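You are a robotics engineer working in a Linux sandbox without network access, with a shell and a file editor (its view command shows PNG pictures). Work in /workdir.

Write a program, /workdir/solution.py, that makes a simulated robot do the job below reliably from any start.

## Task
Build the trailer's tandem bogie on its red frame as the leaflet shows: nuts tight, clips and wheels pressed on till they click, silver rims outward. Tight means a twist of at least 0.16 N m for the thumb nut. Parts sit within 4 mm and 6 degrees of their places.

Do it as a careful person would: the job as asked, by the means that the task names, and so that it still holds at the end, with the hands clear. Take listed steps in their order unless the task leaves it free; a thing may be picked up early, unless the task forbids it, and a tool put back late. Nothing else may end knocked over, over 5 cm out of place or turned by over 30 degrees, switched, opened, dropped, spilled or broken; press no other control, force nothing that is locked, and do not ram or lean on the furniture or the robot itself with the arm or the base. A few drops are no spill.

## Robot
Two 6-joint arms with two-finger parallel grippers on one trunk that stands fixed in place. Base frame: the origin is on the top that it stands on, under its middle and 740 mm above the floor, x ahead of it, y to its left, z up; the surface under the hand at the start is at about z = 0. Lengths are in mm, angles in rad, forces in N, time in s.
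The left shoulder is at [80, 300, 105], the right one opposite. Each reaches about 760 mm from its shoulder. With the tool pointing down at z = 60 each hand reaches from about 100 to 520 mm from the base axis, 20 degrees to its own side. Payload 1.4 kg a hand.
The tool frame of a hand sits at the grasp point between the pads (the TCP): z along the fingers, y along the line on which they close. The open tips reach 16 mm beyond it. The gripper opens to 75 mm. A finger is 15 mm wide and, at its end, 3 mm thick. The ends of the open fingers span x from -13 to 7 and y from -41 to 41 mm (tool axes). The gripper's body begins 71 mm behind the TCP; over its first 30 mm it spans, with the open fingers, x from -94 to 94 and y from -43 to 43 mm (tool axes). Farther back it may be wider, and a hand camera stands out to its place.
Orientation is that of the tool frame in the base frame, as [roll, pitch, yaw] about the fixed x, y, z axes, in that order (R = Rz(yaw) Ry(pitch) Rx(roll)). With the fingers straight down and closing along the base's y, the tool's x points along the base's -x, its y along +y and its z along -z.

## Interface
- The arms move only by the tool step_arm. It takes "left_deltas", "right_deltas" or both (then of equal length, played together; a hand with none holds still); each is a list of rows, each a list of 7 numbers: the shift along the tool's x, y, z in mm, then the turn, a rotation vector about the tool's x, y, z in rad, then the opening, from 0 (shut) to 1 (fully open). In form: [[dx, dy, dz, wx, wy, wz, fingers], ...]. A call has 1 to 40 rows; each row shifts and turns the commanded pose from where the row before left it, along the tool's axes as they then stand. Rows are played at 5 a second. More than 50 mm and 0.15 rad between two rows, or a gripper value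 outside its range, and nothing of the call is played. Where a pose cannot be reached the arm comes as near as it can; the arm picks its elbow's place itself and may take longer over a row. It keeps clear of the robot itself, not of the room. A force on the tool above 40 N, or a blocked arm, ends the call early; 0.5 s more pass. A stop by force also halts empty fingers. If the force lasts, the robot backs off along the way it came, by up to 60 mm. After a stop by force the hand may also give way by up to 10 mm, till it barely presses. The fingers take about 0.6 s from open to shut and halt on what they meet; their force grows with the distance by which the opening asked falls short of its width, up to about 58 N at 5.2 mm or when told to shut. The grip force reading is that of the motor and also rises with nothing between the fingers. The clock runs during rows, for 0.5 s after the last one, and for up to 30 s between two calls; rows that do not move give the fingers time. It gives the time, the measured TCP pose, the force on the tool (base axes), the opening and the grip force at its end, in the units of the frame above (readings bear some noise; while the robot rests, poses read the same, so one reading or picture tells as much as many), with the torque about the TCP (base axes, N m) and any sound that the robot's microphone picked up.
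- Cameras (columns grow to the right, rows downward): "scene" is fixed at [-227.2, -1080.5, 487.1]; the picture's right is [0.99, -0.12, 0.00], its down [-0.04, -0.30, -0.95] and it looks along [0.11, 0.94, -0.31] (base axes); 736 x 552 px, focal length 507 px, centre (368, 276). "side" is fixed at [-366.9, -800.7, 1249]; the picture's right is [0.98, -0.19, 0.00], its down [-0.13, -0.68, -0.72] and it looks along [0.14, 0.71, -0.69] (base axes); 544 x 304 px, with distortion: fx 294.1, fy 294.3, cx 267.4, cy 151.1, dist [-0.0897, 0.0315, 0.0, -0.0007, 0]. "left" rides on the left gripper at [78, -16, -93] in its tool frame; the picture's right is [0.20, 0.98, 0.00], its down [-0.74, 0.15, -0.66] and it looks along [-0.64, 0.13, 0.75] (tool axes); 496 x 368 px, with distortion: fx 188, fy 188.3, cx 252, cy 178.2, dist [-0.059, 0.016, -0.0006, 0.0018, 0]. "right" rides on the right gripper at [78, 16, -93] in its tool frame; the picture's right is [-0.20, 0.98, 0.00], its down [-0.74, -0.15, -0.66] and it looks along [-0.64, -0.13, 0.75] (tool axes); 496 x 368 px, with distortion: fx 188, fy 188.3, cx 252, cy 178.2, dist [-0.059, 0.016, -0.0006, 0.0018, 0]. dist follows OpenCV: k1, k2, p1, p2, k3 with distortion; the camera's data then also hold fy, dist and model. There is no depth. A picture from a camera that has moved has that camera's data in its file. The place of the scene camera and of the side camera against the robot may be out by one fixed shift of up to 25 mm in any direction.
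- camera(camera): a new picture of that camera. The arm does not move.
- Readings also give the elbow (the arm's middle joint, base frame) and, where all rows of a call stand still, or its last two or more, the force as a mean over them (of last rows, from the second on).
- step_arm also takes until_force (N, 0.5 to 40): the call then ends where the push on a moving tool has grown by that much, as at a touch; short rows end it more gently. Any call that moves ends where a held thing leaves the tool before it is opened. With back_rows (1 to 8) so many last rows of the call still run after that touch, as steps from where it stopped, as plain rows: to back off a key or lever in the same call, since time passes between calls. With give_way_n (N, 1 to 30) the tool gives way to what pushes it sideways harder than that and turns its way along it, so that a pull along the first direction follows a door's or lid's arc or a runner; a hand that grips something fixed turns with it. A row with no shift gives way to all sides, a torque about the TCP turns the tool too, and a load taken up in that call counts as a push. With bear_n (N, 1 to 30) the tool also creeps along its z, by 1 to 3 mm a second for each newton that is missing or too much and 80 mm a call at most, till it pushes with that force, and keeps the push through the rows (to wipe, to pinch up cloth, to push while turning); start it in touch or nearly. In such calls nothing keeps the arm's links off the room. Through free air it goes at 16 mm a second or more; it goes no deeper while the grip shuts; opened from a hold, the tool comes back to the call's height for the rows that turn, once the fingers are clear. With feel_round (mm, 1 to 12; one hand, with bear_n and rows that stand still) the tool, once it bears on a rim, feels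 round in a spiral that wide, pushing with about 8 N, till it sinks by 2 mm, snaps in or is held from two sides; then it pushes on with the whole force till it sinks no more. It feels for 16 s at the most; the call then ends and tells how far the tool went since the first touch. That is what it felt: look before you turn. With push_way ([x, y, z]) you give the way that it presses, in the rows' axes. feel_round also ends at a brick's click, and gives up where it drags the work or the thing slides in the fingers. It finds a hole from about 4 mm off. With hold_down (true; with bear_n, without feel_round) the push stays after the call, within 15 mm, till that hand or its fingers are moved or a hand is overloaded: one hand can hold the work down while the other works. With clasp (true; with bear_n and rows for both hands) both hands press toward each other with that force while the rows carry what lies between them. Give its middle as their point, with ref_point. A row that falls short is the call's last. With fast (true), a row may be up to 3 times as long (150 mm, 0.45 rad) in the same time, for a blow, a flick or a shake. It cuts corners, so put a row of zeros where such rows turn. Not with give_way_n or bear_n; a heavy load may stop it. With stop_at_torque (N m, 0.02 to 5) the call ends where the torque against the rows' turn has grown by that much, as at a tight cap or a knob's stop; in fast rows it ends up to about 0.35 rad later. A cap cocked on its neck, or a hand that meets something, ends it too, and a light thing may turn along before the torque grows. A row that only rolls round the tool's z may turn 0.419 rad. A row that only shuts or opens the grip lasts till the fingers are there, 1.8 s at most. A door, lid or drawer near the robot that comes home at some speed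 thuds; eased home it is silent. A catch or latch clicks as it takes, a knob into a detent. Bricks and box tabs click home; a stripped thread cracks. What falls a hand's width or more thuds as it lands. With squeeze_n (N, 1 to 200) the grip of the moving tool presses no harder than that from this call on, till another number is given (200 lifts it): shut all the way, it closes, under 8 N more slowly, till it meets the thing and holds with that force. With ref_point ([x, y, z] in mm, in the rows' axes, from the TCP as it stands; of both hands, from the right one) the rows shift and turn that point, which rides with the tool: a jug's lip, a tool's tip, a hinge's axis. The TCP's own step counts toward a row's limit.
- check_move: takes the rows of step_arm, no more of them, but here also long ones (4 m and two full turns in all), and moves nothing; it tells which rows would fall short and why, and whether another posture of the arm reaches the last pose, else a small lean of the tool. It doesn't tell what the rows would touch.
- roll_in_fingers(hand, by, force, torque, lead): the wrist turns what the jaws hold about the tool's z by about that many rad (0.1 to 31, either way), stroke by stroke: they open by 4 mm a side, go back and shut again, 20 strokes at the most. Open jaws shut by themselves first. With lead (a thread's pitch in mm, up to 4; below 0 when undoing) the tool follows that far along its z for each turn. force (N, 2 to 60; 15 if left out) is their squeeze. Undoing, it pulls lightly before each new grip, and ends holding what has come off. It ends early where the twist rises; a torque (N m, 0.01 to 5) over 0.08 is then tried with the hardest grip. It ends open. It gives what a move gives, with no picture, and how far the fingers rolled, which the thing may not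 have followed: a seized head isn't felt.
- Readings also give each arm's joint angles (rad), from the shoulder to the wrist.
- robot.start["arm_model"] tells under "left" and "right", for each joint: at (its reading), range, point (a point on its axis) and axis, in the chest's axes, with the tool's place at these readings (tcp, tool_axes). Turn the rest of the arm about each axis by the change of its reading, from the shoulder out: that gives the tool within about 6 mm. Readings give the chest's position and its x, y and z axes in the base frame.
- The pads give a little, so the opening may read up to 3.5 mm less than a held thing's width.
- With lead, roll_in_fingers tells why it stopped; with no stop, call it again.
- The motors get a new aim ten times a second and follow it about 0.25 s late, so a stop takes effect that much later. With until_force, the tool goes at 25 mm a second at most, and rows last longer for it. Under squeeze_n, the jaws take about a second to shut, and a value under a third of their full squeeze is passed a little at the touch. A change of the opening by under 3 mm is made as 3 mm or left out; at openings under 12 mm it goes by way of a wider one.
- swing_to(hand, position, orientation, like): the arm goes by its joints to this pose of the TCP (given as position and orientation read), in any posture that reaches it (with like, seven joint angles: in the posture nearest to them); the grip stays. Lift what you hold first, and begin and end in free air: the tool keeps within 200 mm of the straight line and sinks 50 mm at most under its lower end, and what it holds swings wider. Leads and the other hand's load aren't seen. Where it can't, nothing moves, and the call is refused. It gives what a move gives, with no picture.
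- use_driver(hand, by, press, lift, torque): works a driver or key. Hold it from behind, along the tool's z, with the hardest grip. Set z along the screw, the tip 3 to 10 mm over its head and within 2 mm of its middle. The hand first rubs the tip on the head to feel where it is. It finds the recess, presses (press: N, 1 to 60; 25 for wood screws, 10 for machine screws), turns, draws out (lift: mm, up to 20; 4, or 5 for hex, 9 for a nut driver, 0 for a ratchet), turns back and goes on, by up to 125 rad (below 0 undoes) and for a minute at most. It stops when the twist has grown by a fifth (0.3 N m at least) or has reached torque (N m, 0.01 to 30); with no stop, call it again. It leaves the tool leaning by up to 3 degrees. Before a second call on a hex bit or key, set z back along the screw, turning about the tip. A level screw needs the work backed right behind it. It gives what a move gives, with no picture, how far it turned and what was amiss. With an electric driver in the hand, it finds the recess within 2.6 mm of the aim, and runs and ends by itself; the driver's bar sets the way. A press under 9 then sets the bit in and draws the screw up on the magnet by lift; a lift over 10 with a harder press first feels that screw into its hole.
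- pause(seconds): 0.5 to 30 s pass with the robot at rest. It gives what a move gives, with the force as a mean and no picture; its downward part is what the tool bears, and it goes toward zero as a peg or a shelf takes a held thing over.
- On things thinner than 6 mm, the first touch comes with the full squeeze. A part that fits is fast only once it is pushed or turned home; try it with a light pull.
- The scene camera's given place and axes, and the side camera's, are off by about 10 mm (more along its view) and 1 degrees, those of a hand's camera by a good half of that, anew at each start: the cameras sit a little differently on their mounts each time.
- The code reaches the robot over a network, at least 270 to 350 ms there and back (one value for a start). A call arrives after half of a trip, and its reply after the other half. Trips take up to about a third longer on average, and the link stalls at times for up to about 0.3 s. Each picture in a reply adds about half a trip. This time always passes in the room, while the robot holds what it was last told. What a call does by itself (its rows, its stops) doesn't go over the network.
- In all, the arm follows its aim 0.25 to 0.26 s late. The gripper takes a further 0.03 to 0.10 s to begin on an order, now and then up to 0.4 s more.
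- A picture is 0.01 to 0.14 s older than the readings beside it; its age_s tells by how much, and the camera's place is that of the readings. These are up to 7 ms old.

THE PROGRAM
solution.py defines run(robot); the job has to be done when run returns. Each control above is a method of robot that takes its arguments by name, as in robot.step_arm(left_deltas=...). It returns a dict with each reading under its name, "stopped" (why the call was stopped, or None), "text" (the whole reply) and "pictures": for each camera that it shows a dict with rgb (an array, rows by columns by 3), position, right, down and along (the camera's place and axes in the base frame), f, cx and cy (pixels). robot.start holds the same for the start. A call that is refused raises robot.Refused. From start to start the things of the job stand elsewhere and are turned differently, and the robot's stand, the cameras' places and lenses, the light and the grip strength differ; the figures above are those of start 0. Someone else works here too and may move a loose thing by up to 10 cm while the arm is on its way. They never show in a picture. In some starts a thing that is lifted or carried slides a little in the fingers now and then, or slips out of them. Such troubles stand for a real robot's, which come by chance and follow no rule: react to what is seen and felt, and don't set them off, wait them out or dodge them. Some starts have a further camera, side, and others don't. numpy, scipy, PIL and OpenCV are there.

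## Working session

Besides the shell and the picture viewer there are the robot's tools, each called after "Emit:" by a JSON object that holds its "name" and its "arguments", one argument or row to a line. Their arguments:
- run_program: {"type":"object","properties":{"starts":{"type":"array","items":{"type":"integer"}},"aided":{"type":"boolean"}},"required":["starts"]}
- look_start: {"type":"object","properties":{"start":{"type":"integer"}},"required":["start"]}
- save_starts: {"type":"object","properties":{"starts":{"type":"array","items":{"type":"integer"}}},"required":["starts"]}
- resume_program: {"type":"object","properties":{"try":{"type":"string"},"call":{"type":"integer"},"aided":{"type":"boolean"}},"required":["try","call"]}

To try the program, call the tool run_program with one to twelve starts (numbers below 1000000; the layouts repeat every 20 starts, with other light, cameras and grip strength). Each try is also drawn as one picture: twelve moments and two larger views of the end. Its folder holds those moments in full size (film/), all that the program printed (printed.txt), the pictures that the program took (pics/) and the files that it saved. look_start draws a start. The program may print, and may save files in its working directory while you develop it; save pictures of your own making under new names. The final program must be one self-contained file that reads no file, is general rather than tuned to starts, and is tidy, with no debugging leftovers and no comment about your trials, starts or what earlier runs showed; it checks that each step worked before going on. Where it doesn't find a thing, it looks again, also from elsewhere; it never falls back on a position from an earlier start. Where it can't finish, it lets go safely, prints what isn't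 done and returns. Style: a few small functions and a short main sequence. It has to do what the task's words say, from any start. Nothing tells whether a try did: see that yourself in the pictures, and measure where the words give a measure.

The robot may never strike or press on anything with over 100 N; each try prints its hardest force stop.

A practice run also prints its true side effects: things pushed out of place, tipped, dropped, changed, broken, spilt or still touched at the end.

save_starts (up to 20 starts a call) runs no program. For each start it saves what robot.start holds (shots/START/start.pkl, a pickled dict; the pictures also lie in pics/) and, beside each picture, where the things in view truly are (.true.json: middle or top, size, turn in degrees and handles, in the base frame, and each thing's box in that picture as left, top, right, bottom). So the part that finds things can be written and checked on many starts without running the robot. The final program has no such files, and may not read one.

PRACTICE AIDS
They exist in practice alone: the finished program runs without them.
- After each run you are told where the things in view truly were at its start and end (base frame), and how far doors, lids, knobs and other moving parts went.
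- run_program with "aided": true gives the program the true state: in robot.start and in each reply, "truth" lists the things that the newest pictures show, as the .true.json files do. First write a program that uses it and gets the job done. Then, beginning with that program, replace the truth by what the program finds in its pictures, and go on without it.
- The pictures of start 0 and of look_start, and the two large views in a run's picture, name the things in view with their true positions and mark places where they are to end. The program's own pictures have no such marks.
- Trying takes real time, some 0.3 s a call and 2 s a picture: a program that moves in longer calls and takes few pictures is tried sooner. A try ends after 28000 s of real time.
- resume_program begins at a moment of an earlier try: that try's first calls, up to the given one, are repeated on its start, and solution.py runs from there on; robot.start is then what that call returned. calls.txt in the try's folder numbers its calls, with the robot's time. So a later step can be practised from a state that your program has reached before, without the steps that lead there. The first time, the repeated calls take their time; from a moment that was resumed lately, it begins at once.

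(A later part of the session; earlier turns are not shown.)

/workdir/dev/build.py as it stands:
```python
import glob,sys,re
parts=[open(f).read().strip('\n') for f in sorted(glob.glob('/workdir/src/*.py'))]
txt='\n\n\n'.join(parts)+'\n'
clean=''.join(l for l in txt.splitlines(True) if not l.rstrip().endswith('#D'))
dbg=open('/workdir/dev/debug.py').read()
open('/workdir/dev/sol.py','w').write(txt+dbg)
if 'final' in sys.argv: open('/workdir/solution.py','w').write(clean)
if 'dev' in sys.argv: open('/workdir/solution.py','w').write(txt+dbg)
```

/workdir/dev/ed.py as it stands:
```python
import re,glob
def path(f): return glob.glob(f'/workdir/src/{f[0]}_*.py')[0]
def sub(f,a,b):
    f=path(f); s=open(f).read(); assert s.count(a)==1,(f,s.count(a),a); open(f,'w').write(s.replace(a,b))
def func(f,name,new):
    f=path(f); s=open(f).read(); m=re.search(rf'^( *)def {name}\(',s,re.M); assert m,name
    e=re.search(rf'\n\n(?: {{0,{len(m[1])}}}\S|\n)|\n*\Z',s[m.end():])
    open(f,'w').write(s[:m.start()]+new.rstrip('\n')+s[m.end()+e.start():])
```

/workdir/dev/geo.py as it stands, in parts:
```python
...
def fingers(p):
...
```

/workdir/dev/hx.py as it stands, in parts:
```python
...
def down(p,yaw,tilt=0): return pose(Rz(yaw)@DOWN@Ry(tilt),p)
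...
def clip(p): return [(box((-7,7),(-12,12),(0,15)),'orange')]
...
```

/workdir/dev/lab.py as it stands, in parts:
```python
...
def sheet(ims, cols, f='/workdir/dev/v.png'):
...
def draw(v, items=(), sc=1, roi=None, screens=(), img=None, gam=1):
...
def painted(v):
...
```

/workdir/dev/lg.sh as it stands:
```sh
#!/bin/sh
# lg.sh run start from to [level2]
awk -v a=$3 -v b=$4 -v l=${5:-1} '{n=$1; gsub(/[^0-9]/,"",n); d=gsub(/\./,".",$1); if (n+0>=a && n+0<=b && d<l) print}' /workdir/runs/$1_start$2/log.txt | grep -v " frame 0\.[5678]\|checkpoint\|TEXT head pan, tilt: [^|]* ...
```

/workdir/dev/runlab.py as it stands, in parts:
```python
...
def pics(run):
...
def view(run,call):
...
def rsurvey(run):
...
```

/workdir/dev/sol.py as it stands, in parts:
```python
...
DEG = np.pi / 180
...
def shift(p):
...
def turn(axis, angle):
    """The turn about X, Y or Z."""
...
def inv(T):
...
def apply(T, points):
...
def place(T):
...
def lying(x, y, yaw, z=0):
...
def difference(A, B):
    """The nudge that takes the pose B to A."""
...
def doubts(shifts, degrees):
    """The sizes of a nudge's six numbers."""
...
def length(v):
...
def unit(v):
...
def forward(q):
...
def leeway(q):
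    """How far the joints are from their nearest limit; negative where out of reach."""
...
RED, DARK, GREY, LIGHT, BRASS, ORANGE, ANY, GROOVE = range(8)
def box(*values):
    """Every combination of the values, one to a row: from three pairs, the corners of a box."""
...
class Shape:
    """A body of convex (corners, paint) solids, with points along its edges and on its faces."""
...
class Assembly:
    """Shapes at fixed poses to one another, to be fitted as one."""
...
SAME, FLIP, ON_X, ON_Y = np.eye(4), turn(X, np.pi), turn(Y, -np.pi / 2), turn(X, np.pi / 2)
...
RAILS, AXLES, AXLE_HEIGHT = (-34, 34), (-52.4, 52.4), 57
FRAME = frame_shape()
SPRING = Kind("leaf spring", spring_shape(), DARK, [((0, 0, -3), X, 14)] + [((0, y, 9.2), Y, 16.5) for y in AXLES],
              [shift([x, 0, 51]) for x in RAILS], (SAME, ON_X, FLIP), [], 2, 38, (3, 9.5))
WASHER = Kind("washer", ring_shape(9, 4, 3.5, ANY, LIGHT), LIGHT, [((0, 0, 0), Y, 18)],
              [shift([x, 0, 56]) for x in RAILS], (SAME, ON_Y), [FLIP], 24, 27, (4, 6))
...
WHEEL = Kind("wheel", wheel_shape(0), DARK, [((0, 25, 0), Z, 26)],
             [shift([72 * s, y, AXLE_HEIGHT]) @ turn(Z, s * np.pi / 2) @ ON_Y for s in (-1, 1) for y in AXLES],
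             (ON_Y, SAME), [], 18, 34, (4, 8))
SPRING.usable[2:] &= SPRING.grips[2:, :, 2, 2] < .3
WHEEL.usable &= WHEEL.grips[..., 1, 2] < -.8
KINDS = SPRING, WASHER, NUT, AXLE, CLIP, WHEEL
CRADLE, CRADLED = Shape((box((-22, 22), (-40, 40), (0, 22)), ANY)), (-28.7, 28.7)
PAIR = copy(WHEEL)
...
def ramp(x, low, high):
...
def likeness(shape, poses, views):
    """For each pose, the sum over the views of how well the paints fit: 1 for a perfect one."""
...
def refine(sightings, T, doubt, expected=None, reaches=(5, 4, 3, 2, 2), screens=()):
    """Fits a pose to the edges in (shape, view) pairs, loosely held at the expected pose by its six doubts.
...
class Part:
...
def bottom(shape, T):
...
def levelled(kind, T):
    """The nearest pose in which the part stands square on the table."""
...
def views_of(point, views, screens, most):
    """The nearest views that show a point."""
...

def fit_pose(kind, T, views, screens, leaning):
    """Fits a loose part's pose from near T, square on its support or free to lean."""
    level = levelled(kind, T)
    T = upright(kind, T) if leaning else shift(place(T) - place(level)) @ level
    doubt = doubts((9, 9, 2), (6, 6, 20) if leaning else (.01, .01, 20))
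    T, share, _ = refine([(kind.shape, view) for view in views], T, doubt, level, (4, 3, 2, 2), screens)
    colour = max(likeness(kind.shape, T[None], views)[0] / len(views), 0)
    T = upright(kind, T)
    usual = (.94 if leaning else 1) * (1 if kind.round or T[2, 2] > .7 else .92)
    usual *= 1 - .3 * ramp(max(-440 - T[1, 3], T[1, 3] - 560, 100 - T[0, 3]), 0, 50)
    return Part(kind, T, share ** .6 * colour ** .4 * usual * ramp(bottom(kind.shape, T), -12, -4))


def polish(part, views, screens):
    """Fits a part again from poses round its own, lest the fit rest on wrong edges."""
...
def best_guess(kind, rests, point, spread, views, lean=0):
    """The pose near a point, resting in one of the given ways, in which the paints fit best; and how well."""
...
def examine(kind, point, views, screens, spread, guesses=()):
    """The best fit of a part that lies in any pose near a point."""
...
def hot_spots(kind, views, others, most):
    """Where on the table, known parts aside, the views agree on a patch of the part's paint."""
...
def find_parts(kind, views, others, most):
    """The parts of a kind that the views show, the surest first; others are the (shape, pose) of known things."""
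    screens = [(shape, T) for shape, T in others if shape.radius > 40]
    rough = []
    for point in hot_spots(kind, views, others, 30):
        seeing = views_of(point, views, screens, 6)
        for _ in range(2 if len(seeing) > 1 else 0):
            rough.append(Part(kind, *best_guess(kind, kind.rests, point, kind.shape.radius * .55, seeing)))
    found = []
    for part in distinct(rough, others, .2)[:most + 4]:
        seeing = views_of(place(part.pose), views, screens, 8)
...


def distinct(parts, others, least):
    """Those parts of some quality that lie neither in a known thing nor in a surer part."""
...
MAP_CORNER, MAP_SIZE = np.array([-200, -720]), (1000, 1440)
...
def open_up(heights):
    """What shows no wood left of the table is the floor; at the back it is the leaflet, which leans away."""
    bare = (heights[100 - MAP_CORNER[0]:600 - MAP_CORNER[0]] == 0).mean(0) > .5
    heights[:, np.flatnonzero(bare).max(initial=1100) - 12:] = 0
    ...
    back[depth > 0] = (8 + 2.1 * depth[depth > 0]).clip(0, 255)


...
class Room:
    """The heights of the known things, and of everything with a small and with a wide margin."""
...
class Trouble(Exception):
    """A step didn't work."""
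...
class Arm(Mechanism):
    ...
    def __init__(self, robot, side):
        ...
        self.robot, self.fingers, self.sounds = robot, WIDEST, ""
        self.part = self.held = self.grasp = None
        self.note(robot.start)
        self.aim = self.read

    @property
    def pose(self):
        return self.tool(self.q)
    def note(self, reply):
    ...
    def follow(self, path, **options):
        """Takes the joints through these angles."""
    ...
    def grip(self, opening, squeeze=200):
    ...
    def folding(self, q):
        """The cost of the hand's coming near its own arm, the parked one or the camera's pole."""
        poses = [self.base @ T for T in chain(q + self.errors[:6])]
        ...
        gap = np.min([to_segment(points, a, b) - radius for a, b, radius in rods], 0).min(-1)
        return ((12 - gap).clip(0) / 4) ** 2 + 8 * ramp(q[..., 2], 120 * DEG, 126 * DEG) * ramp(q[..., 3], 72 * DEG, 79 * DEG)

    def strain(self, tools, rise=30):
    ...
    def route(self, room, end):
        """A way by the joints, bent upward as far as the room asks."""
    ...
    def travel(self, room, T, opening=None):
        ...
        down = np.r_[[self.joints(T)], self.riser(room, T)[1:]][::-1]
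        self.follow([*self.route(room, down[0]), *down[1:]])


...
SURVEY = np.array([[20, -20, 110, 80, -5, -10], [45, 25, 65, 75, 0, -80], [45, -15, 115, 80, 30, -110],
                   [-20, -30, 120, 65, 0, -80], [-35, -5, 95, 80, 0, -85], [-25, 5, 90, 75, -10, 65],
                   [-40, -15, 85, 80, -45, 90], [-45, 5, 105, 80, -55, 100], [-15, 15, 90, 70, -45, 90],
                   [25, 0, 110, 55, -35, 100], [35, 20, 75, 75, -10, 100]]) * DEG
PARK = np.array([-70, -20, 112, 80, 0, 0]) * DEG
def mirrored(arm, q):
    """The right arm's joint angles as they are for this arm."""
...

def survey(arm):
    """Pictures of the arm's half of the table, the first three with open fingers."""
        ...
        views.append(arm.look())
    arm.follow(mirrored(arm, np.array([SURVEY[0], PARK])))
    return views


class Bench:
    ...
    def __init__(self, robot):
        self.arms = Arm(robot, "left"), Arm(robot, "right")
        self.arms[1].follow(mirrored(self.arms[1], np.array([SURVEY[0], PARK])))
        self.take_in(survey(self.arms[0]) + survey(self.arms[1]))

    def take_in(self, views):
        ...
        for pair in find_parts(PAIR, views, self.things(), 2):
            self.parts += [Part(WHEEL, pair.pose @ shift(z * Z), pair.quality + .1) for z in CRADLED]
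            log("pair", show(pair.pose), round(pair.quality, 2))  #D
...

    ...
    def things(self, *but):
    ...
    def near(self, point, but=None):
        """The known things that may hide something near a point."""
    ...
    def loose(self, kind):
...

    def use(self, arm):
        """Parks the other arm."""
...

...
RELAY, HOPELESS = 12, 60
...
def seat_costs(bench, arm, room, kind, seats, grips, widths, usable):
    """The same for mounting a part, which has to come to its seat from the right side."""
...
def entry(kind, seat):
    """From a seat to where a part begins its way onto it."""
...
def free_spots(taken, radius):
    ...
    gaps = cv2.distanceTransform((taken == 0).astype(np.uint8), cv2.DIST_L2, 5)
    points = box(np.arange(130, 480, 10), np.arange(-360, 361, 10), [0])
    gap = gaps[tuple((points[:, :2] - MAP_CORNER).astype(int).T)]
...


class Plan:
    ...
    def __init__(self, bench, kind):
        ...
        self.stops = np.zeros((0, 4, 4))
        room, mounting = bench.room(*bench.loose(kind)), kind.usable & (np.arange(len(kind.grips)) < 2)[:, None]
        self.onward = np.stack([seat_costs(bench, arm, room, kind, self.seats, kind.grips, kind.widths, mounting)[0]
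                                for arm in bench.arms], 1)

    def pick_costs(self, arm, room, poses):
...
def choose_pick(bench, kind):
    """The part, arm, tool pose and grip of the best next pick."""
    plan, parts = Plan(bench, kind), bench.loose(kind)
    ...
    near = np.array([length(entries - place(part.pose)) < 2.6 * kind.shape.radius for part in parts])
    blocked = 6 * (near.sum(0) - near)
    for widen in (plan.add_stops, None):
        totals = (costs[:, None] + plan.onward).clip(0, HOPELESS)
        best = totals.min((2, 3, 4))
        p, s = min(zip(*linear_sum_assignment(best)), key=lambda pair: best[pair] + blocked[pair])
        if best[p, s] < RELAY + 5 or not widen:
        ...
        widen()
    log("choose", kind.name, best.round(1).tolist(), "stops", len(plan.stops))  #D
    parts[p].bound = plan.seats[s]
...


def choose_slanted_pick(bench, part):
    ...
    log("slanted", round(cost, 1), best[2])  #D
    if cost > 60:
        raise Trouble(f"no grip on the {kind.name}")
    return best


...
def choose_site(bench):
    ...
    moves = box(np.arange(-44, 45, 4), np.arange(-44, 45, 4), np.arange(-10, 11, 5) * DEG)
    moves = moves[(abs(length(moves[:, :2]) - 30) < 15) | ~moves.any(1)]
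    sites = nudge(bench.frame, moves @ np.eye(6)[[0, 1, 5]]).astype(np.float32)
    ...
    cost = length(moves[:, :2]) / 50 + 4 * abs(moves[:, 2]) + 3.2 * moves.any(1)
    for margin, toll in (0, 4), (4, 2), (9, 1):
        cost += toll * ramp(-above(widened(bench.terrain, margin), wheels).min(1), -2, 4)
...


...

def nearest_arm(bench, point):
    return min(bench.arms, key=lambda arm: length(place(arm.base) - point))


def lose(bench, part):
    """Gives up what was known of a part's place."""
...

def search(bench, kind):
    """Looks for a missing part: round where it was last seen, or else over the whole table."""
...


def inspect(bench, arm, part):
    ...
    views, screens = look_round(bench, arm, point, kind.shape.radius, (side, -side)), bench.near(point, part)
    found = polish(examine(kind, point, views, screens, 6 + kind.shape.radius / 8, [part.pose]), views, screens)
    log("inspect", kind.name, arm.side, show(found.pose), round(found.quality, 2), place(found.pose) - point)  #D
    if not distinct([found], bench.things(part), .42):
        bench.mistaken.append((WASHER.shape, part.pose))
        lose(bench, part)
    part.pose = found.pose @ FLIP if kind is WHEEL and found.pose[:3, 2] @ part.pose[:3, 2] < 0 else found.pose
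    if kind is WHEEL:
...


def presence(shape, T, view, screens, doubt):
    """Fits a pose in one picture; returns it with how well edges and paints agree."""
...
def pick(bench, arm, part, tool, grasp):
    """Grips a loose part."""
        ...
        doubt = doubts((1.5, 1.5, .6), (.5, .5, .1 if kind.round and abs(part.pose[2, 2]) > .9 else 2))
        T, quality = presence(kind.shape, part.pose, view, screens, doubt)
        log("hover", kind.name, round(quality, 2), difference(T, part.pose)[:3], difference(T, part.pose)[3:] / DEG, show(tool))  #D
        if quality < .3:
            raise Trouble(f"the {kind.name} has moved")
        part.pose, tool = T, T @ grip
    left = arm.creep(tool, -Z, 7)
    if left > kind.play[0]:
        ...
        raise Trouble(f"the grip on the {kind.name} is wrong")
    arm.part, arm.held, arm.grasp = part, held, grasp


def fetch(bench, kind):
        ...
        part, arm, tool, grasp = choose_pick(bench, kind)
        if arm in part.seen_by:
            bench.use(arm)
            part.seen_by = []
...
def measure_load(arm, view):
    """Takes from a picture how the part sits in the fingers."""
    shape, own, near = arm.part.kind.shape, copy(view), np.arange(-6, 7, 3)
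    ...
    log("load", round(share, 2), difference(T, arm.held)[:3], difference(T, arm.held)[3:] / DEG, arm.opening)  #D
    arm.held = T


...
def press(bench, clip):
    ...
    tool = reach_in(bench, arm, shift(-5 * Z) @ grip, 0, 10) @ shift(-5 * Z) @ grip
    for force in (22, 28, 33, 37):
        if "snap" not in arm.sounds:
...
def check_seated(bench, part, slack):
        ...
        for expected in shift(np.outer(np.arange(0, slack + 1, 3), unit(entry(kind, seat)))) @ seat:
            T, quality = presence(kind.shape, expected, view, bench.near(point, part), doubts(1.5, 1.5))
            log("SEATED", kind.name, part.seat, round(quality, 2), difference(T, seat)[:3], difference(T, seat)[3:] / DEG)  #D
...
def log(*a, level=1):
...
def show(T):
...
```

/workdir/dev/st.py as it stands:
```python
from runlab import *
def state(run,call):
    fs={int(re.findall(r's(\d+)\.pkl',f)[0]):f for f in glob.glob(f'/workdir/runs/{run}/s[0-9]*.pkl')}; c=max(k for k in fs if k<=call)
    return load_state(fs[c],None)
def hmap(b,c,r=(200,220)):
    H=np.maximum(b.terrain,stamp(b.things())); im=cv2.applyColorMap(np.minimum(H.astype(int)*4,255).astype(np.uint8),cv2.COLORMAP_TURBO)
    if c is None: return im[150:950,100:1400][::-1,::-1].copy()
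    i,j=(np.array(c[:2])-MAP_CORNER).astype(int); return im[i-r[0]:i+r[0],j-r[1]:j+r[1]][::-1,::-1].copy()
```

View /workdir/dev/v.png

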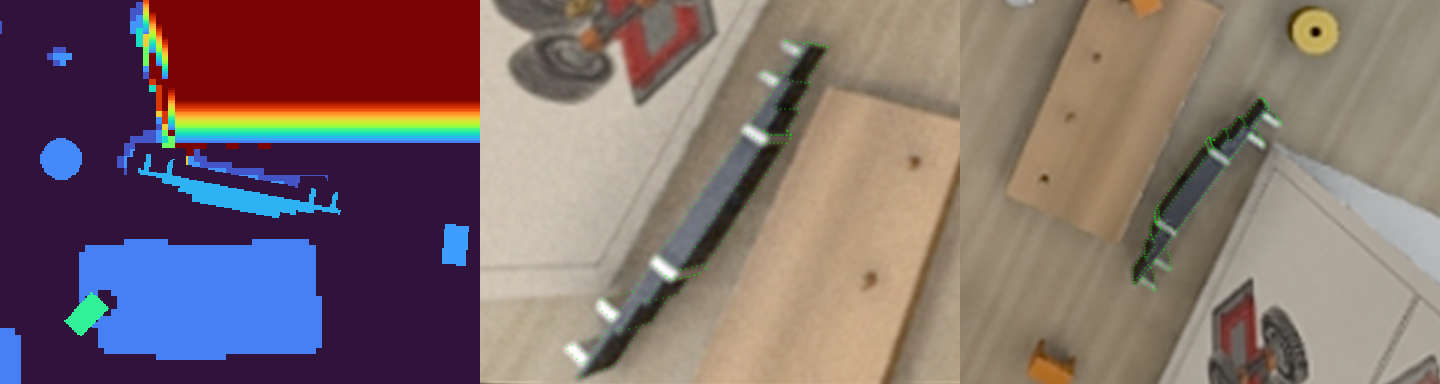

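```bash
cd /workdir/dev; cat > t.py <<'EOF'
from st import *
sol.LEVEL=0
A,V,F,truth=rsurvey('034_start5')
print([ (t['name'],t['centre'],t['yaw'],t.get('tilt')) for t in truth if 'spring' in t['name']])
pt=np.array([253,555,7.])
vs=views_of(pt,V,[],6); print(len(vs),[round(length(place(v.pose)-pt)) for v in vs])
H=hot_spots(SPRING,V,[(FRAME,F)],30); print([(k,h[:2].tolist()) for k,h in enumerate(H) if length(h-pt)<80])
ims=[]
for k in range(3):
    T,q=best_guess(SPRING,SPRING.rests,pt,35,vs); p=examine(SPRING,place(T),vs,[],13); print(show(T),round(q,2),show(p.pose),round(p.quality,2))
for v in vs[:3]: ims.append(draw(v,[(SPRING.shape,p.pose)],sc=3,roi=(160,128),gam=.7))
for v in vs[:3]: ims.append(draw(v,[(SPRING.shape,p.pose)],sc=3,roi=(160,128),img=painted(v)))
sheet(ims,3)
EOF
OMP_NUM_THREADS=1 python t.py; W=170 ./lg.sh 034 5 0 47 | grep found | sort -k9 | awk '{print $3,$4,$(NF-1)}' | tr '\n' ';'
```

```text
[('leaf spring', [404.0, 571.0, 11.0], -178.0, 0), ('leaf spring', [253.0, 555.0, 7.0], 174.0, 90), ('spring rest', [301.0, 508.0, 12.0], -117.0, 0)]
3 [283, 339, 431]
[(2, [242.0, 552.0])]
(240.6,556.7,6.4 yaw -3 z [-0.0, -0.0, -1.0]) 0.43 (236.7,558.9,9.8 yaw 8 z [-1.0, 0.08, 0.0]) 0.56
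(236.9,559.0,6.8 yaw -5 z [-1.0, 0.08, 0.0]) 0.55 (236.3,558.8,6.8 yaw -88 z [-1.0, 0.09, 0.0]) 0.6
(240.7,556.5,6.8 yaw -3 z [-0.0, -0.0, -1.0]) 0.43 (236.4,558.9,7.1 yaw 20 z [-1.0, 0.09, -0.02]) 0.56
clip (394.2,260.8,6.5 0.65;wheel (241.1,-193.8,49.2 0.73;wheel (269.7,-144.1,49.4 0.73;washer (567.5,471.9,3.7 0.59;washer (508.6,201.8,3.3 0.67;clip (353.1,426.0,6.3 0.68;clip (142.6,349.0,5.1 0.69;clip (174.5,80.1,6.7 0.75;axle (501.9,-225.1,18.9 0.69;axle (298.4,-54.7,16.3 0.64;wheel (305.0,290.3,47.4 0.75;wheel (300.6,233.1,47.4 0.75;leaf spring 0.39;leaf spring 0.67;thumb nut 0.68;thumb nut 0.81;
```

View /workdir/dev/v.png

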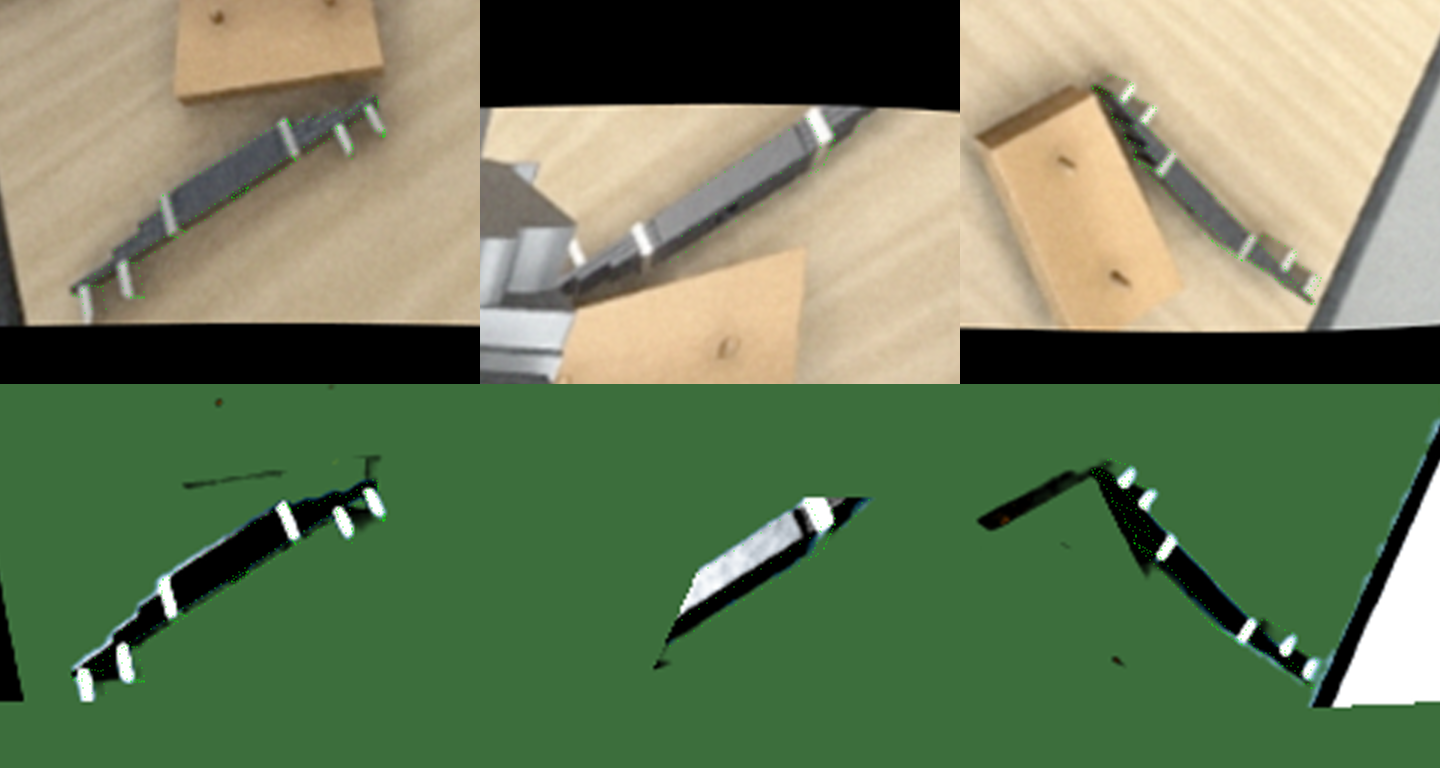

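```bash
cd /workdir/dev; cat > t.py <<'EOF'
from st import *
sol.LEVEL=0
A,V,F,truth=rsurvey('034_start5')
b=state('034_start5',47); others=[(s,T) for s,T in b.things() if s is not SPRING.shape]
print([(p.kind.name,show(p.pose),round(p.quality,2)) for p in b.parts if p.kind is SPRING])
kind=SPRING; screens=[(s,T) for s,T in others if s.radius>40]
for rep in range(3):
    rough=[]; t=time.time()
    H=hot_spots(kind,V,others,30)
    for point in H:
        seeing=views_of(point,V,screens,6)
        for _ in range(2 if len(seeing)>1 else 0): rough.append(Part(kind,*best_guess(kind,kind.rests,point,kind.shape.radius*.55,seeing)))
    print(len(H),round(time.time()-t),[(place(p.pose)[:2].round().tolist(),round(p.quality,2)) for p in distinct(rough,others,.2)[:9]])
    for part in distinct(rough,others,.2)[:6]:
        s=views_of(place(part.pose),V,screens,8); p=examine(kind,place(part.pose),s,screens,kind.shape.radius/5); print('  ',place(p.pose).round(),round(p.quality,2),len(s),end='')
    print()
EOF
OMP_NUM_THREADS=1 python t.py
```

```text
[('leaf spring', '(389.7,577.2,9.6 yaw -177 z [0.0, -0.0, 1.0])', np.float64(0.67)), ('leaf spring', '(431.1,-423.0,14.1 yaw -178 z [-0.0, 0.0, 1.0])', np.float64(0.39))]
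30 2 [([392.0, 577.0], np.float64(0.71)), ([75.0, -320.0], np.float64(0.43)), ([70.0, 258.0], np.float64(0.43)), ([363.0, -431.0], np.float64(0.41)), ([467.0, -418.0], np.float64(0.4)), ([242.0, 558.0], np.float64(0.39)), ([537.0, -409.0], np.float64(0.33)), ([21.0, -21.0], np.float64(0.26)), ([294.0, -439.0], np.float64(0.23))]
   [390. 577.  10.] 0.66 3   [  75. -331.    8.] 0.24 6   [ 71. 259.  10.] 0.29 6   [ 362. -418.   28.] 0.37 5   [ 467. -430.   13.] 0.39 5   [237. 559.   7.] 0.54 3
30 2 [([390.0, 578.0], np.float64(0.77)), ([73.0, -273.0], np.float64(0.46)), ([241.0, 558.0], np.float64(0.45)), ([74.0, 256.0], np.float64(0.4)), ([432.0, -411.0], np.float64(0.38)), ([66.0, 326.0], np.float64(0.35)), ([81.0, -342.0], np.float64(0.35)), ([372.0, -442.0], np.float64(0.34)), ([467.0, -457.0], np.float64(0.34))]
   [390. 577.  10.] 0.66 3   [  75. -263.   10.] 0.26 6   [236. 559.   7.] 0.6 3   [ 72. 256.  12.] 0.29 5   [ 433. -417.   10.] 0.41 4   [ 69. 320.   6.] 0.25 7
30 2 [([389.0, 577.0], np.float64(0.76)), ([237.0, 559.0], np.float64(0.53)), ([74.0, -262.0], np.float64(0.49)), ([218.0, -188.0], np.float64(0.43)), ([69.0, 260.0], np.float64(0.41)), ([465.0, -409.0], np.float64(0.39)), ([79.0, -329.0], np.float64(0.36)), ([365.0, -406.0], np.float64(0.36)), ([534.0, -400.0], np.float64(0.32))]
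   [390. 577.   9.] 0.67 3   [238. 559.   7.] 0.51 3   [  75. -264.   10.] 0.26 6   [ 228. -193.   34.] 0.4 4   [ 76. 267.   8.] 0.3 6   [ 468. -418.   13.] 0.42 4
```

```bash
cd /workdir/dev; cat held2.py | head -40; for s in 0 8 12 14 15 17; do echo S$s; grep -h "led in axle\|caught" ../runs/034_start$s/log.txt | sed 's/  */ /g' | awk '{print $1,$5,$6,$7}' | tr '\n' ';'; echo; done
```

```text
from runlab import *
import st
K={k.name:k for k in KINDS}
def collect(runs):
    D=[]
    for run in runs:
        P=pics(run); prev=None
        for c in P:
            d=pickle.load(open(P[c],'rb'))
            if not d['held']: prev=None; continue
            first=prev is None; prev=c
            if first: prior=d['held'][1]
            tr=d['truth'] or []; fr=[t for t in tr if t['name']=='bogie frame']
            if not fr: continue
            v=view(run,c); kind=K[d['held'][0]]; F=d['state'][0]; tool=v.arm.tool(v.q)
            if length(place(tool)-place(F))>190: continue
            seated=[(K[n].shape,K[n].seats[s]) for n,T,s in d['state'][1] if s is not None]
            A=Assembly([(FRAME,SAME)]+seated)
            T,share,_=refine([(A,v)],F,doubts((3,3,1.2),(.3,.3,1.5)),None,(6,4,3,2,2),v.load)
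            if share<.6: continue
            Ft=lying(*fr[0]['centre'][:2],fr[0]['yaw']*DEG)
            if Ft[:3,0]@T[:3,0]<0: Ft=Ft@turn(Z,np.pi)
            c_=[apply(inv(tool)@T@inv(Ft),[t['centre']])[0] for t in tr if t['name']==TN[kind.name]]
            if not c_: continue
            h=min(c_,key=lambda p:length(p-place(prior)))
            if length(h-place(prior))<15: D.append((run,c,kind.name,first,prior,h))
    return D
if __name__=='__main__':
    runs=[r for r in sorted(os.listdir('/workdir/runs')) if r[:3] in sys.argv[1].split(',')]
    D=collect(runs); pickle.dump(D,open(sys.argv[2],'wb')); print(len(D))
S0
[607] 0 0 -0.5;[639] 1 0 0.2;
S8
[664] 1 0 -0.4;[701] 0 0 -0.1;
S12
[602] 0 0 0.5;[638] 1 0 -0.0;
S14

S15
[659] 1 0 9.4;[673] 1 2.2 0.6;[706] 0 0 10.3;[712]   ;
S17
[625] 1 0 9.3;[640] 1 2.2 0.2;[674] 0 0 0.1;
```

```bash
cd /workdir/dev; cat > t.py <<'EOF'
from runlab import *
K={k.name:k for k in KINDS}
D=pickle.load(open('H34.pkl','rb'))+pickle.load(open('H33.pkl','rb'))
class A: pass
rows={}
for run,c,name,first,prior,h in D:
    if not first: continue
    v=view(run,c); a=v.arm; a.part=Part(K[name],SAME); a.held=prior.copy(); a.opening=v.opening
    sol.LEVEL=0; measure_load(a,v)
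    s=unit(place(prior)-place(a.mount)); s[1]=0; s=unit(s); p=np.array([s[2],0,-s[0]])
    e0,e1=place(prior)-h,place(a.held)-h
    rows.setdefault(name,[]).append((run[2:3]+run[9:],c,e0@s,e0@p,e1@s,e1@p))
for n,r in rows.items():
    x=np.array([t[2:] for t in r]); print(n,len(r),'mean',x.mean(0).round(1),'rms',np.sqrt((x**2).mean(0)).round(1),'median abs',np.median(abs(x),0).round(1))
    if n in('axle','spring'): print('   ',' '.join(f'{t[0]}@{t[1]}:{np.round(t[2:],0).astype(int).tolist()}'.replace(' ','') for t in r))
pickle.dump(rows,open('rows.pkl','wb'))
EOF
OMP_NUM_THREADS=1 python t.py
```

```text
leaf spring 32 mean [ 0.5 -0.3 -0.4 -0.2] rms [1.  1.5 1.3 1.6] median abs [0.7 0.4 0.7 0.3]
washer 25 mean [ 0.9 -0.4  1.3 -0.3] rms [1.4 0.8 1.8 0.6] median abs [1.2 0.7 1.4 0.3]
thumb nut 24 mean [1.4 0.1 1.1 0.3] rms [2.5 1.9 2.2 1.6] median abs [0.9 0.7 1.  0.4]
axle 23 mean [ 0.8 -0.4  0.9 -0.4] rms [2.1 2.  1.8 1.8] median abs [1.1 1.1 0.8 1.1]
    40@597:[1,-2,1,-1] 40@632:[1,-1,1,-1] 412@595:[0,-1,0,-1] 412@626:[-1,0,1,-1] 415@647:[-1,0,0,1] 415@695:[0,-2,1,-1] 417@616:[0,-1,0,-1] 417@662:[2,-1,1,-1] 48@652:[2,-1,1,-1] 48@691:[2,-1,1,-1] 30@635:[1,0,0,-1] 31@542:[0,-1,0,0] 31@585:[0,-1,0,0] 313@566:[-1,0,1,0] 313@603:[0,-1,-1,-1] 316@789:[3,3,3,3] 316@857:[8,7,7,7] 33@516:[1,-2,1,0] 33@553:[-1,-2,0,-1] 34@515:[0,-2,1,-1] 34@547:[-1,-2,-2,-2] 37@506:[2,-2,3,-1] 37@580:[1,0,1,0]
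clip 39 mean [1.1 0.8 0.2 0.9] rms [2.  1.5 1.8 1.6] median abs [1.1 0.8 0.8 0.7]
wheel 20 mean [2.5 1.  0.9 0.2] rms [3.5 2.1 1.4 1.2] median abs [2.3 0.9 1.1 0.8]
```

```bash
cd /workdir/dev; cp -r ../src ../src_034; cat > t.py <<'EOF'
from ed import *
# motion
sub('g','''                self.aim = self.read
                raise Trouble(reply["stopped"] or "the arm fell short")
        self.aim = aims[-1]
''','''                self.aim_here(reply)
                raise Trouble(reply["stopped"] or "the arm fell short")
        self.aim = aims[-1]

    def aim_here(self, reply):
        """After a stop the motors' aim isn't known, so it is set to where the arm stands."""
        self.aim = self.read
        position, orientation, like = (reply[f"{self.side}_{key}"] for key in ("position", "orientation", "joint angles"))
        with suppress(self.robot.Refused):
            self.note(self.robot.swing_to(hand=self.side, position=position, orientation=orientation, like=like))
        log("resync", difference(forward(self.read), forward(self.aim))[:3], leeway(self.read) / DEG)  #D
''')
sub('g','''        """The cost of the hand's coming near its own arm, the parked one or the camera's pole."""''','''        """The cost of the hand's coming near its own arm, the parked one or the camera's pole, or over its shoulder."""''')
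sub('g','''        return ((12 - gap).clip(0) / 4) ** 2 + 8 * ramp(q[..., 2], 120 * DEG, 126 * DEG) * ramp(q[..., 3], 72 * DEG, 79 * DEG)
''','''        tucked = ramp(q[..., 2], 120 * DEG, 126 * DEG) * ramp(q[..., 3], 72 * DEG, 79 * DEG)
        outward = place(inv(poses[0]) @ poses[4])[..., 0]
        return ((12 - gap).clip(0) / 4) ** 2 + 8 * tucked + (140 - outward).clip(0)
''')
sub('g','''self.follow([*self.route(room, down[0]), *down[1:]])''','''self.follow([*self.route(room, down[0]), down[0], *down])''')
# heights
sub('f','''    """What shows no wood left of the table is the floor; at the back it is the leaflet, which leans away."""
''','''    """What shows no wood is the robot's foot in front, the floor at the left, and the leaning leaflet at the back."""
    front = heights[:110 - MAP_CORNER[0]]
    front[front > 40] = 40
''')
# shapes
sub('b','''[((0, 0, -3), X, 14)] + [((0, y, 9.2), Y, 16.5) for y in AXLES],''','''
              [((0, 0, -3), X, 14), ((0, 0, -5), Z, 12)] + [((0, y, 9.2), Y, 16.5) for y in AXLES],''')
sub('b','DARK, \n','DARK,\n')
sub('b','SPRING.usable[2:] &= SPRING.grips[2:, :, 2, 2] < .3','SPRING.usable[4:] &= SPRING.grips[4:, :, 2, 2] < .3')
sub('b','(ON_Y, SAME), [], 18, 34, (4, 8))','(ON_Y, SAME), [], 18, 40, (4, 8))')
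sub('b','''CRADLE, CRADLED = Shape((box((-22, 22), (-40, 40), (0, 22)), ANY)), (-28.7, 28.7)''','''CRADLE, CRADLED, CRADLE_FLOOR = Shape((box((-22, 22), (-40, 40), (0, 22)), ANY)), (-28.7, 28.7), 7''')
# finding
sub('e','''    usual *= 1 - .3 * ramp(max(-440 - T[1, 3], T[1, 3] - 560, 100 - T[0, 3]), 0, 50)
    return Part(kind, T, share ** .6 * colour ** .4 * usual * ramp(bottom(kind.shape, T), -12, -4))
''','''    return Part(kind, T, share ** .6 * colour ** .4 * usual * likely_place(T) * ramp(bottom(kind.shape, T), -12, -4))
''')
sub('e','''def fit_pose(''','''def likely_place(T):
    """Less than 1 at the table's borders, where other dark things abound."""
    return 1 - .3 * ramp(max(-440 - T[1, 3], T[1, 3] - 560, 120 - T[0, 3]), 0, 50)


def fit_pose(''')
sub('e','''        for _ in range(2 if len(seeing) > 1 else 0):
            rough.append(Part(kind, *best_guess(kind, kind.rests, point, kind.shape.radius * .55, seeing)))
    found = []
    for part in distinct(rough, others, .2)[:most + 4]:''','''        for _ in range(3 if len(seeing) > 1 else 0):
            T, fit = best_guess(kind, kind.rests, point, kind.shape.radius * .55, seeing)
            rough.append(Part(kind, T, fit * likely_place(T)))
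    found = []
    for part in distinct(rough, others, .17)[:most + 7]:''')
# bench
sub('h','''    arm.follow(mirrored(arm, np.array([SURVEY[0], PARK])))
    return views
''','''    retire(arm)
    return views
''')
sub('h','''def survey(arm):''','''def retire(arm):
    """Parks an arm that is high over the table."""
    with suppress(Trouble):
        arm.follow(mirrored(arm, np.array([SURVEY[0], PARK])))


def survey(arm):''')
sub('h','''        self.arms[1].follow(mirrored(self.arms[1], np.array([SURVEY[0], PARK])))''','''        retire(self.arms[1])''')
sub('h','''            self.parts += [Part(WHEEL, pair.pose @ shift(z * Z), pair.quality + .1) for z in CRADLED]''','''            middle = shift(CRADLE_FLOOR * Z) @ levelled(PAIR, pair.pose)
            self.parts += [Part(WHEEL, middle @ shift(z * Z), pair.quality + .1) for z in CRADLED]''')
# planning
sub('i','np.arange(130, 480, 10)','np.arange(170, 480, 10)')
sub('i','''        room, mounting = bench.room(*bench.loose(kind)), kind.usable & (np.arange(len(kind.grips)) < 2)[:, None]
        self.onward = np.stack([seat_costs(bench, arm, room, kind, self.seats, kind.grips, kind.widths, mounting)[0]
                                for arm in bench.arms], 1)
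''','''        self.onward = self.mount_costs(self.seats, [])

    def mount_costs(self, seats, taken):
        """The costs by seat, arm, grip and approach, with some further seats taken."""
        bench, kind = self.bench, self.kind
        things = bench.things(*bench.loose(kind)) + [(kind.shape, bench.frame @ kind.seats[k]) for k in taken]
        room, mounting = Room(bench.terrain, things), kind.usable & (np.arange(len(kind.grips)) < 2)[:, None]
        return np.stack([seat_costs(bench, arm, room, kind, seats, kind.grips, kind.widths, mounting)[0]
                         for arm in bench.arms], 1)

    def urgency(self):
        """How much dearer each seat gets if it is left till last."""
        last = [self.mount_costs([k], set(self.seats) - {k}).min() for k in self.seats]
        return (np.minimum(last, HOPELESS) - self.onward.min((1, 2, 3))).clip(0, 30)
''')
sub('i','''    blocked = 6 * (near.sum(0) - near)
''','''    delay = 6 * (near.sum(0) - near) - plan.urgency()
''')
sub('i','best[pair] + blocked[pair]','best[pair] + delay[pair]')
sub('i','''"stops", len(plan.stops))  #D''','''"stops", len(plan.stops), delay[p].round(), p, plan.seats[s])  #D''')
sub('i','''    """The part, arm, tool pose and grip of the best next pick."""''','''    """The part, arm, tool pose and grip of the best next pick; the last two are None where there is no grip."""''')
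sub('i','''    if cost > 60:
        raise Trouble(f"no grip on the {kind.name}")
    return best
''','''    return best if cost < HOPELESS else (bench.nearest_arm(place(part.pose)), None, None)
''')
sub('i','''    moves = moves[(abs(length(moves[:, :2]) - 30) < 15) | ~moves.any(1)]''','''    moves = moves[(abs(length(moves[:, :2]) - 29) < 14) | ~moves.any(1)]''')
sub('i','''    for margin, toll in (0, 4), (4, 2), (9, 1):''','''    cost += 14 * ramp(apply(sites, place(np.array(ways)))[..., 0].max(1), 505, 605)
    for margin, toll in (0, 4), (4, 2), (9, 1):''')
sub('j','''def nearest_arm(bench, point):
    return min(bench.arms, key=lambda arm: length(place(arm.base) - point))


''','')
sub('j','nearest_arm(bench, point)','bench.nearest_arm(point)')
sub('h','''    def use(self, arm):''','''    def nearest_arm(self, point):
        return min(self.arms, key=lambda arm: length(place(arm.base) - point))

    def use(self, arm):''')
# steps
sub('j','''def search(bench, kind):''','''def dismiss(bench, part):
    """Takes what looked like a part for something else."""
    bench.mistaken.append((WASHER.shape, part.pose))
    lose(bench, part)


def search(bench, kind):''')
sub('j','''    found = polish(examine(kind, point, views, screens, 6 + kind.shape.radius / 8, [part.pose]), views, screens)
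''','''    found = Part(kind, *presence(kind.shape, part.pose, views, screens, doubts((2, 2, .3), (.2, .2, 3))))
    if kind is not WHEEL or found.quality < .52:
        found = polish(examine(kind, point, views, screens, 6 + kind.shape.radius / 8, [part.pose]), views, screens)
''')
sub('j','''        bench.mistaken.append((WASHER.shape, part.pose))
        lose(bench, part)
    part.pose''','''        dismiss(bench, part)
    part.pose''')
func('j','presence','''def presence(shape, T, views, screens, doubt):
    """Fits a pose that is nearly known; returns it with how well edges and paints agree."""
    T, share, _ = refine([(shape, view) for view in views], T, doubt, reaches=(4, 3, 2, 2), screens=screens)
    return T, share ** .6 * max(likeness(shape, T[None], views)[0] / len(views), 0) ** .4
''')
sub('j','presence(kind.shape, part.pose, view, screens, doubt)','presence(kind.shape, part.pose, [view], screens, doubt)')
sub('j','presence(kind.shape, expected, view,','presence(kind.shape, expected, [view],')
sub('j','''        if quality < .3:
            raise Trouble(f"the {kind.name} has moved")
        part.pose, tool = T, T @ grip
''','''        if quality > .3:
            part.pose, tool = T, T @ grip
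        elif not part.tries:
            part.tries = 1
            raise Trouble(f"the {kind.name} has moved")
''')
sub('j','''    arm.part, arm.held, arm.grasp = part, held, grasp
''','''    arm.part, arm.held, arm.taken, arm.grasp, part.tries = part, held, held, grasp, 0
''')
sub('g','self.part = self.held = self.grasp = None','self.part = self.held = self.taken = self.grasp = None')
sub('j','''        if arm in part.seen_by:
            bench.use(arm)''','''        if tool is None:
            part.tries += 1
            if part.tries > 2:
                dismiss(bench, part)
        elif arm in part.seen_by:
            bench.use(arm)''')
sub('j','''    """Takes from a picture how the part sits in the fingers."""''','''    """Takes from a picture how the part sits in the fingers; a small one's distance counts in full once it has slid."""''')
sub('j','''    arm.held = T
''','''    slide, sight = place(T) - place(arm.taken), unit(place(T) - place(arm.mount))
    trust = max(ramp(shape.radius, 0, 45), ramp(length(np.cross(slide, sight)), 1.5, 3))
    arm.held = shift((trust - 1) * (slide @ sight) * sight) @ T
''')
sub('j','for force in (22, 28, 33, 37):','for force in (22, 28, 33, 37, 44):')
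EOF
python t.py; python build.py; python undefined.py sol.py; grep -h SEATED ../runs/034*/log.txt | wc -l
```

```text
unused local a in lathe
unused local k in edge_points
unused local eye in hides
unused local points in hides
unused local slack in hides
unused local solids in wheel_shape
unused local opening in hand_shape
unused local around in __init__
unused local screens in refine
unused local reach in refine
unused local sightings in best_fit
unused local doubt in best_fit
unused local screens in best_fit
unused local fits in solve_arms
unused local screens in views_of
unused local screens in examine
unused local points in folding
unused local middle in take_in
unused local carried in things
unused local point in near
unused local self in unfinished
unused local kind in loose
unused local self in free_seats
unused local spare in search
unused local seats in mount_costs
unused local room in mount_costs
unused local mounting in mount_costs
unused local arm in add_stops
unused local entries in choose_pick
unused local part in choose_pick
unused local room in cheapest
unused local width in cheapest
unused local extra in cheapest
unused local site in choose_hold
unused local bogie in seek_frame
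unused local bench in let_go
unused local self in persistent_id
unused local self in persistent_load
unused local cls in lambda
unused local robot in lambda
unused local self in lambda
unused local robot in lambda
unused ['AXLE_HEIGHT', 'PICS', 'os']
95
```

```bash
cd /workdir/dev; python - <<'EOF'
from ed import *
sub('g','(140 - outward)','(130 - outward)')
EOF
python build.py; cat > seat2.py <<'EOF'
from st import *
sol.LEVEL=0
K={k.name:k for k in KINDS}
out={}
for run in sorted(r for r in os.listdir('/workdir/runs') if r[:3] in sys.argv[1].split(',')):
    done=set(); P=pics(run); Ft=None; last=0
    for l in open(f'/workdir/runs/{run}/log.txt'):
        m=re.match(r'\[(\d+)\] SEATED ([a-z ]+) (\d) ([\d.]+)',l)
        if not m or int(m[1]) in done: continue
        c=int(m[1]); done.add(c); kind=K[m[2]]; v=view(run,c)
        for k in P:
            if last<k<=c:
                for t in pickle.load(open(P[k],'rb'))['truth'] or []:
                    if t['name']=='bogie frame': Ft=lying(*t['centre'][:2],t['yaw']*DEG)
        last=c
        F=v.d['state'][0]; S=kind.seats[int(m[3])]
        mem=[(FRAME,SAME)]+[(K[n].shape,K[n].seats[s]) for n,T,s in v.d['state'][1] if s is not None and not(n==kind.name and s==int(m[3]))]
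        T,share,_=refine([(Assembly(mem),v)],F,doubts((3,3,1.2),(.3,.3,1.5)),None,(6,4,3,2),[(kind.shape,F@S)])
        T=T if share>.4 else F; seat=T@S; up=unit(entry(kind,seat))
        screens=[(s,U) for s,U in v.things if length(place(U)-place(F@S))>1 and length(place(U)-place(seat))<s.radius+90]
        r=[presence(kind.shape,shift(h*up)@seat,[v],screens,doubts(1.5,1.5)) for h in (0,6)]
        tr='?'
        if Ft is not None and v.d['truth']:
            G=Ft if Ft[:3,0]@T[:3,0]>0 else Ft@turn(Z,np.pi)
            C=[apply(inv(G),[t['centre']])[0]-place(S) for t in v.d['truth'] if t['name']==TN[kind.name]]
            if C: d=min(C,key=length); tr=d@unit(entry(kind,S)) if length(d)<12 else 99
        out.setdefault(kind.name,[]).append(f"{run[9:]}@{c}:t{tr if tr=='?' else round(tr)} "+'/'.join(f'{round(q*100)}h{round((place(U)-place(seat))@up)}' for U,q in r))
for n,r in out.items(): print(n,' | '.join(r))
EOF
OMP_NUM_THREADS=1 python seat2.py 034
```

```text
leaf spring 0@127:t0 60h0/49h6 | 0@168:t0 45h1/38h4 | 11@130:t0 38h1/24h6 | 11@273:t0 57h0/39h5 | 12@93:t0 49h1/34h6 | 12@132:t0 59h1/44h4 | 14@85:t0 49h0/37h5 | 14@125:t0 58h0/41h7 | 15@101:t0 40h1/26h5 | 15@238:t0 48h0/31h4 | 17@83:t0 57h1/39h5 | 17@119:t0 49h1/31h6 | 2@111:t0 41h0/34h5 | 5@85:t0 38h1/23h6 | 8@88:t0 51h0/41h6 | 8@128:t0 53h1/45h3 | 9@88:t0 50h1/40h6
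washer 0@207:t0 83h0/53h6 | 0@247:t0 85h1/85h5 | 11@318:t0 59h0/41h6 | 11@367:t0 65h1/38h6 | 12@165:t0 82h0/58h6 | 12@206:t0 81h0/46h7 | 14@165:t0 61h1/32h6 | 15@275:t0 78h0/57h6 | 15@310:t0 78h0/52h6 | 17@177:t0 76h0/34h6 | 17@252:t0 60h1/46h6 | 8@166:t0 79h0/36h6 | 8@206:t0 78h0/77h2
thumb nut 0@415:t0 43h0/19h5 | 0@573:t0 71h0/37h6 | 11@549:t0 76h0/32h6 | 11@835:t0 72h-2/37h6 | 12@400:t0 80h0/44h6 | 12@572:t0 70h0/36h5 | 15@473:t0 70h-1/40h6 | 15@623:t0 74h0/42h6 | 17@421:t0 53h0/26h6 | 17@593:t0 64h1/32h6 | 8@393:t0 78h0/39h6 | 8@624:t0 74h0/38h6
axle 0@611:t0 51h0/37h6 | 0@643:t0 50h1/45h6 | 11@923:t0 43h0/45h5 | 11@990:t0 41h0/34h7 | 12@606:t0 52h0/39h6 | 12@642:t0 51h0/43h5 | 15@677:t0 45h1/41h5 | 15@716:t6 33h1/46h6 | 15@719:t6 33h0/47h6 | 15@721:t6 42h0/57h6 | 17@644:t0 47h1/42h5 | 17@678:t0 51h0/42h6 | 8@668:t0 62h0/42h6 | 8@705:t0 53h0/33h6
clip 0@695:t0 78h0/47h5 | 0@743:t0 82h0/51h5 | 0@791:t99 84h0/43h6 | 0@852:t0 87h0/47h6 | 11@1050:t0 69h1/45h5 | 11@1070:t0 79h0/31h6 | 11@1120:t99 80h0/40h5 | 11@1390:t0 56h0/10h7 | 12@700:t0 83h-1/40h6 | 12@780:t0 84h0/33h6 | 12@846:t0 80h-1/45h5 | 12@934:t2 82h0/40h6 | 12@953:t0 83h-1/42h6 | 17@730:t0 86h0/49h5 | 17@796:t0 55h-1/29h6 | 17@818:t0 57h-1/30h6 | 17@839:t0 82h-1/39h6 | 17@907:t0 43h0/58h6 | 17@927:t0 42h0/61h6 | 17@950:t0 42h0/58h6 | 17@1013:t0 78h0/41h6 | 8@755:t0 82h0/43h6 | 8@807:t0 86h0/39h5 | 8@864:t0 83h0/38h6 | 8@922:t99 77h0/44h6
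wheel 0@908:t-2 56h0/39h6 | 0@963:t-2 58h0/41h6 | 0@1021:t-1 71h0/49h6 | 0@1077:t-1 78h0/59h6 | 12@1035:t-1 69h0/46h6 | 12@1096:t-1 65h0/48h6 | 12@1170:t-2 29h1/33h5 | 12@1173:t-2 67h-1/29h6 | 12@1244:t-1 69h0/36h6 | 17@1084:t-2 71h0/38h6 | 17@1156:t-2 49h0/30h6 | 8@985:t-1 45h-1/21h6 | 8@1097:t-3 49h0/27h7 | 8@1152:t-2 64h0/35h6
```

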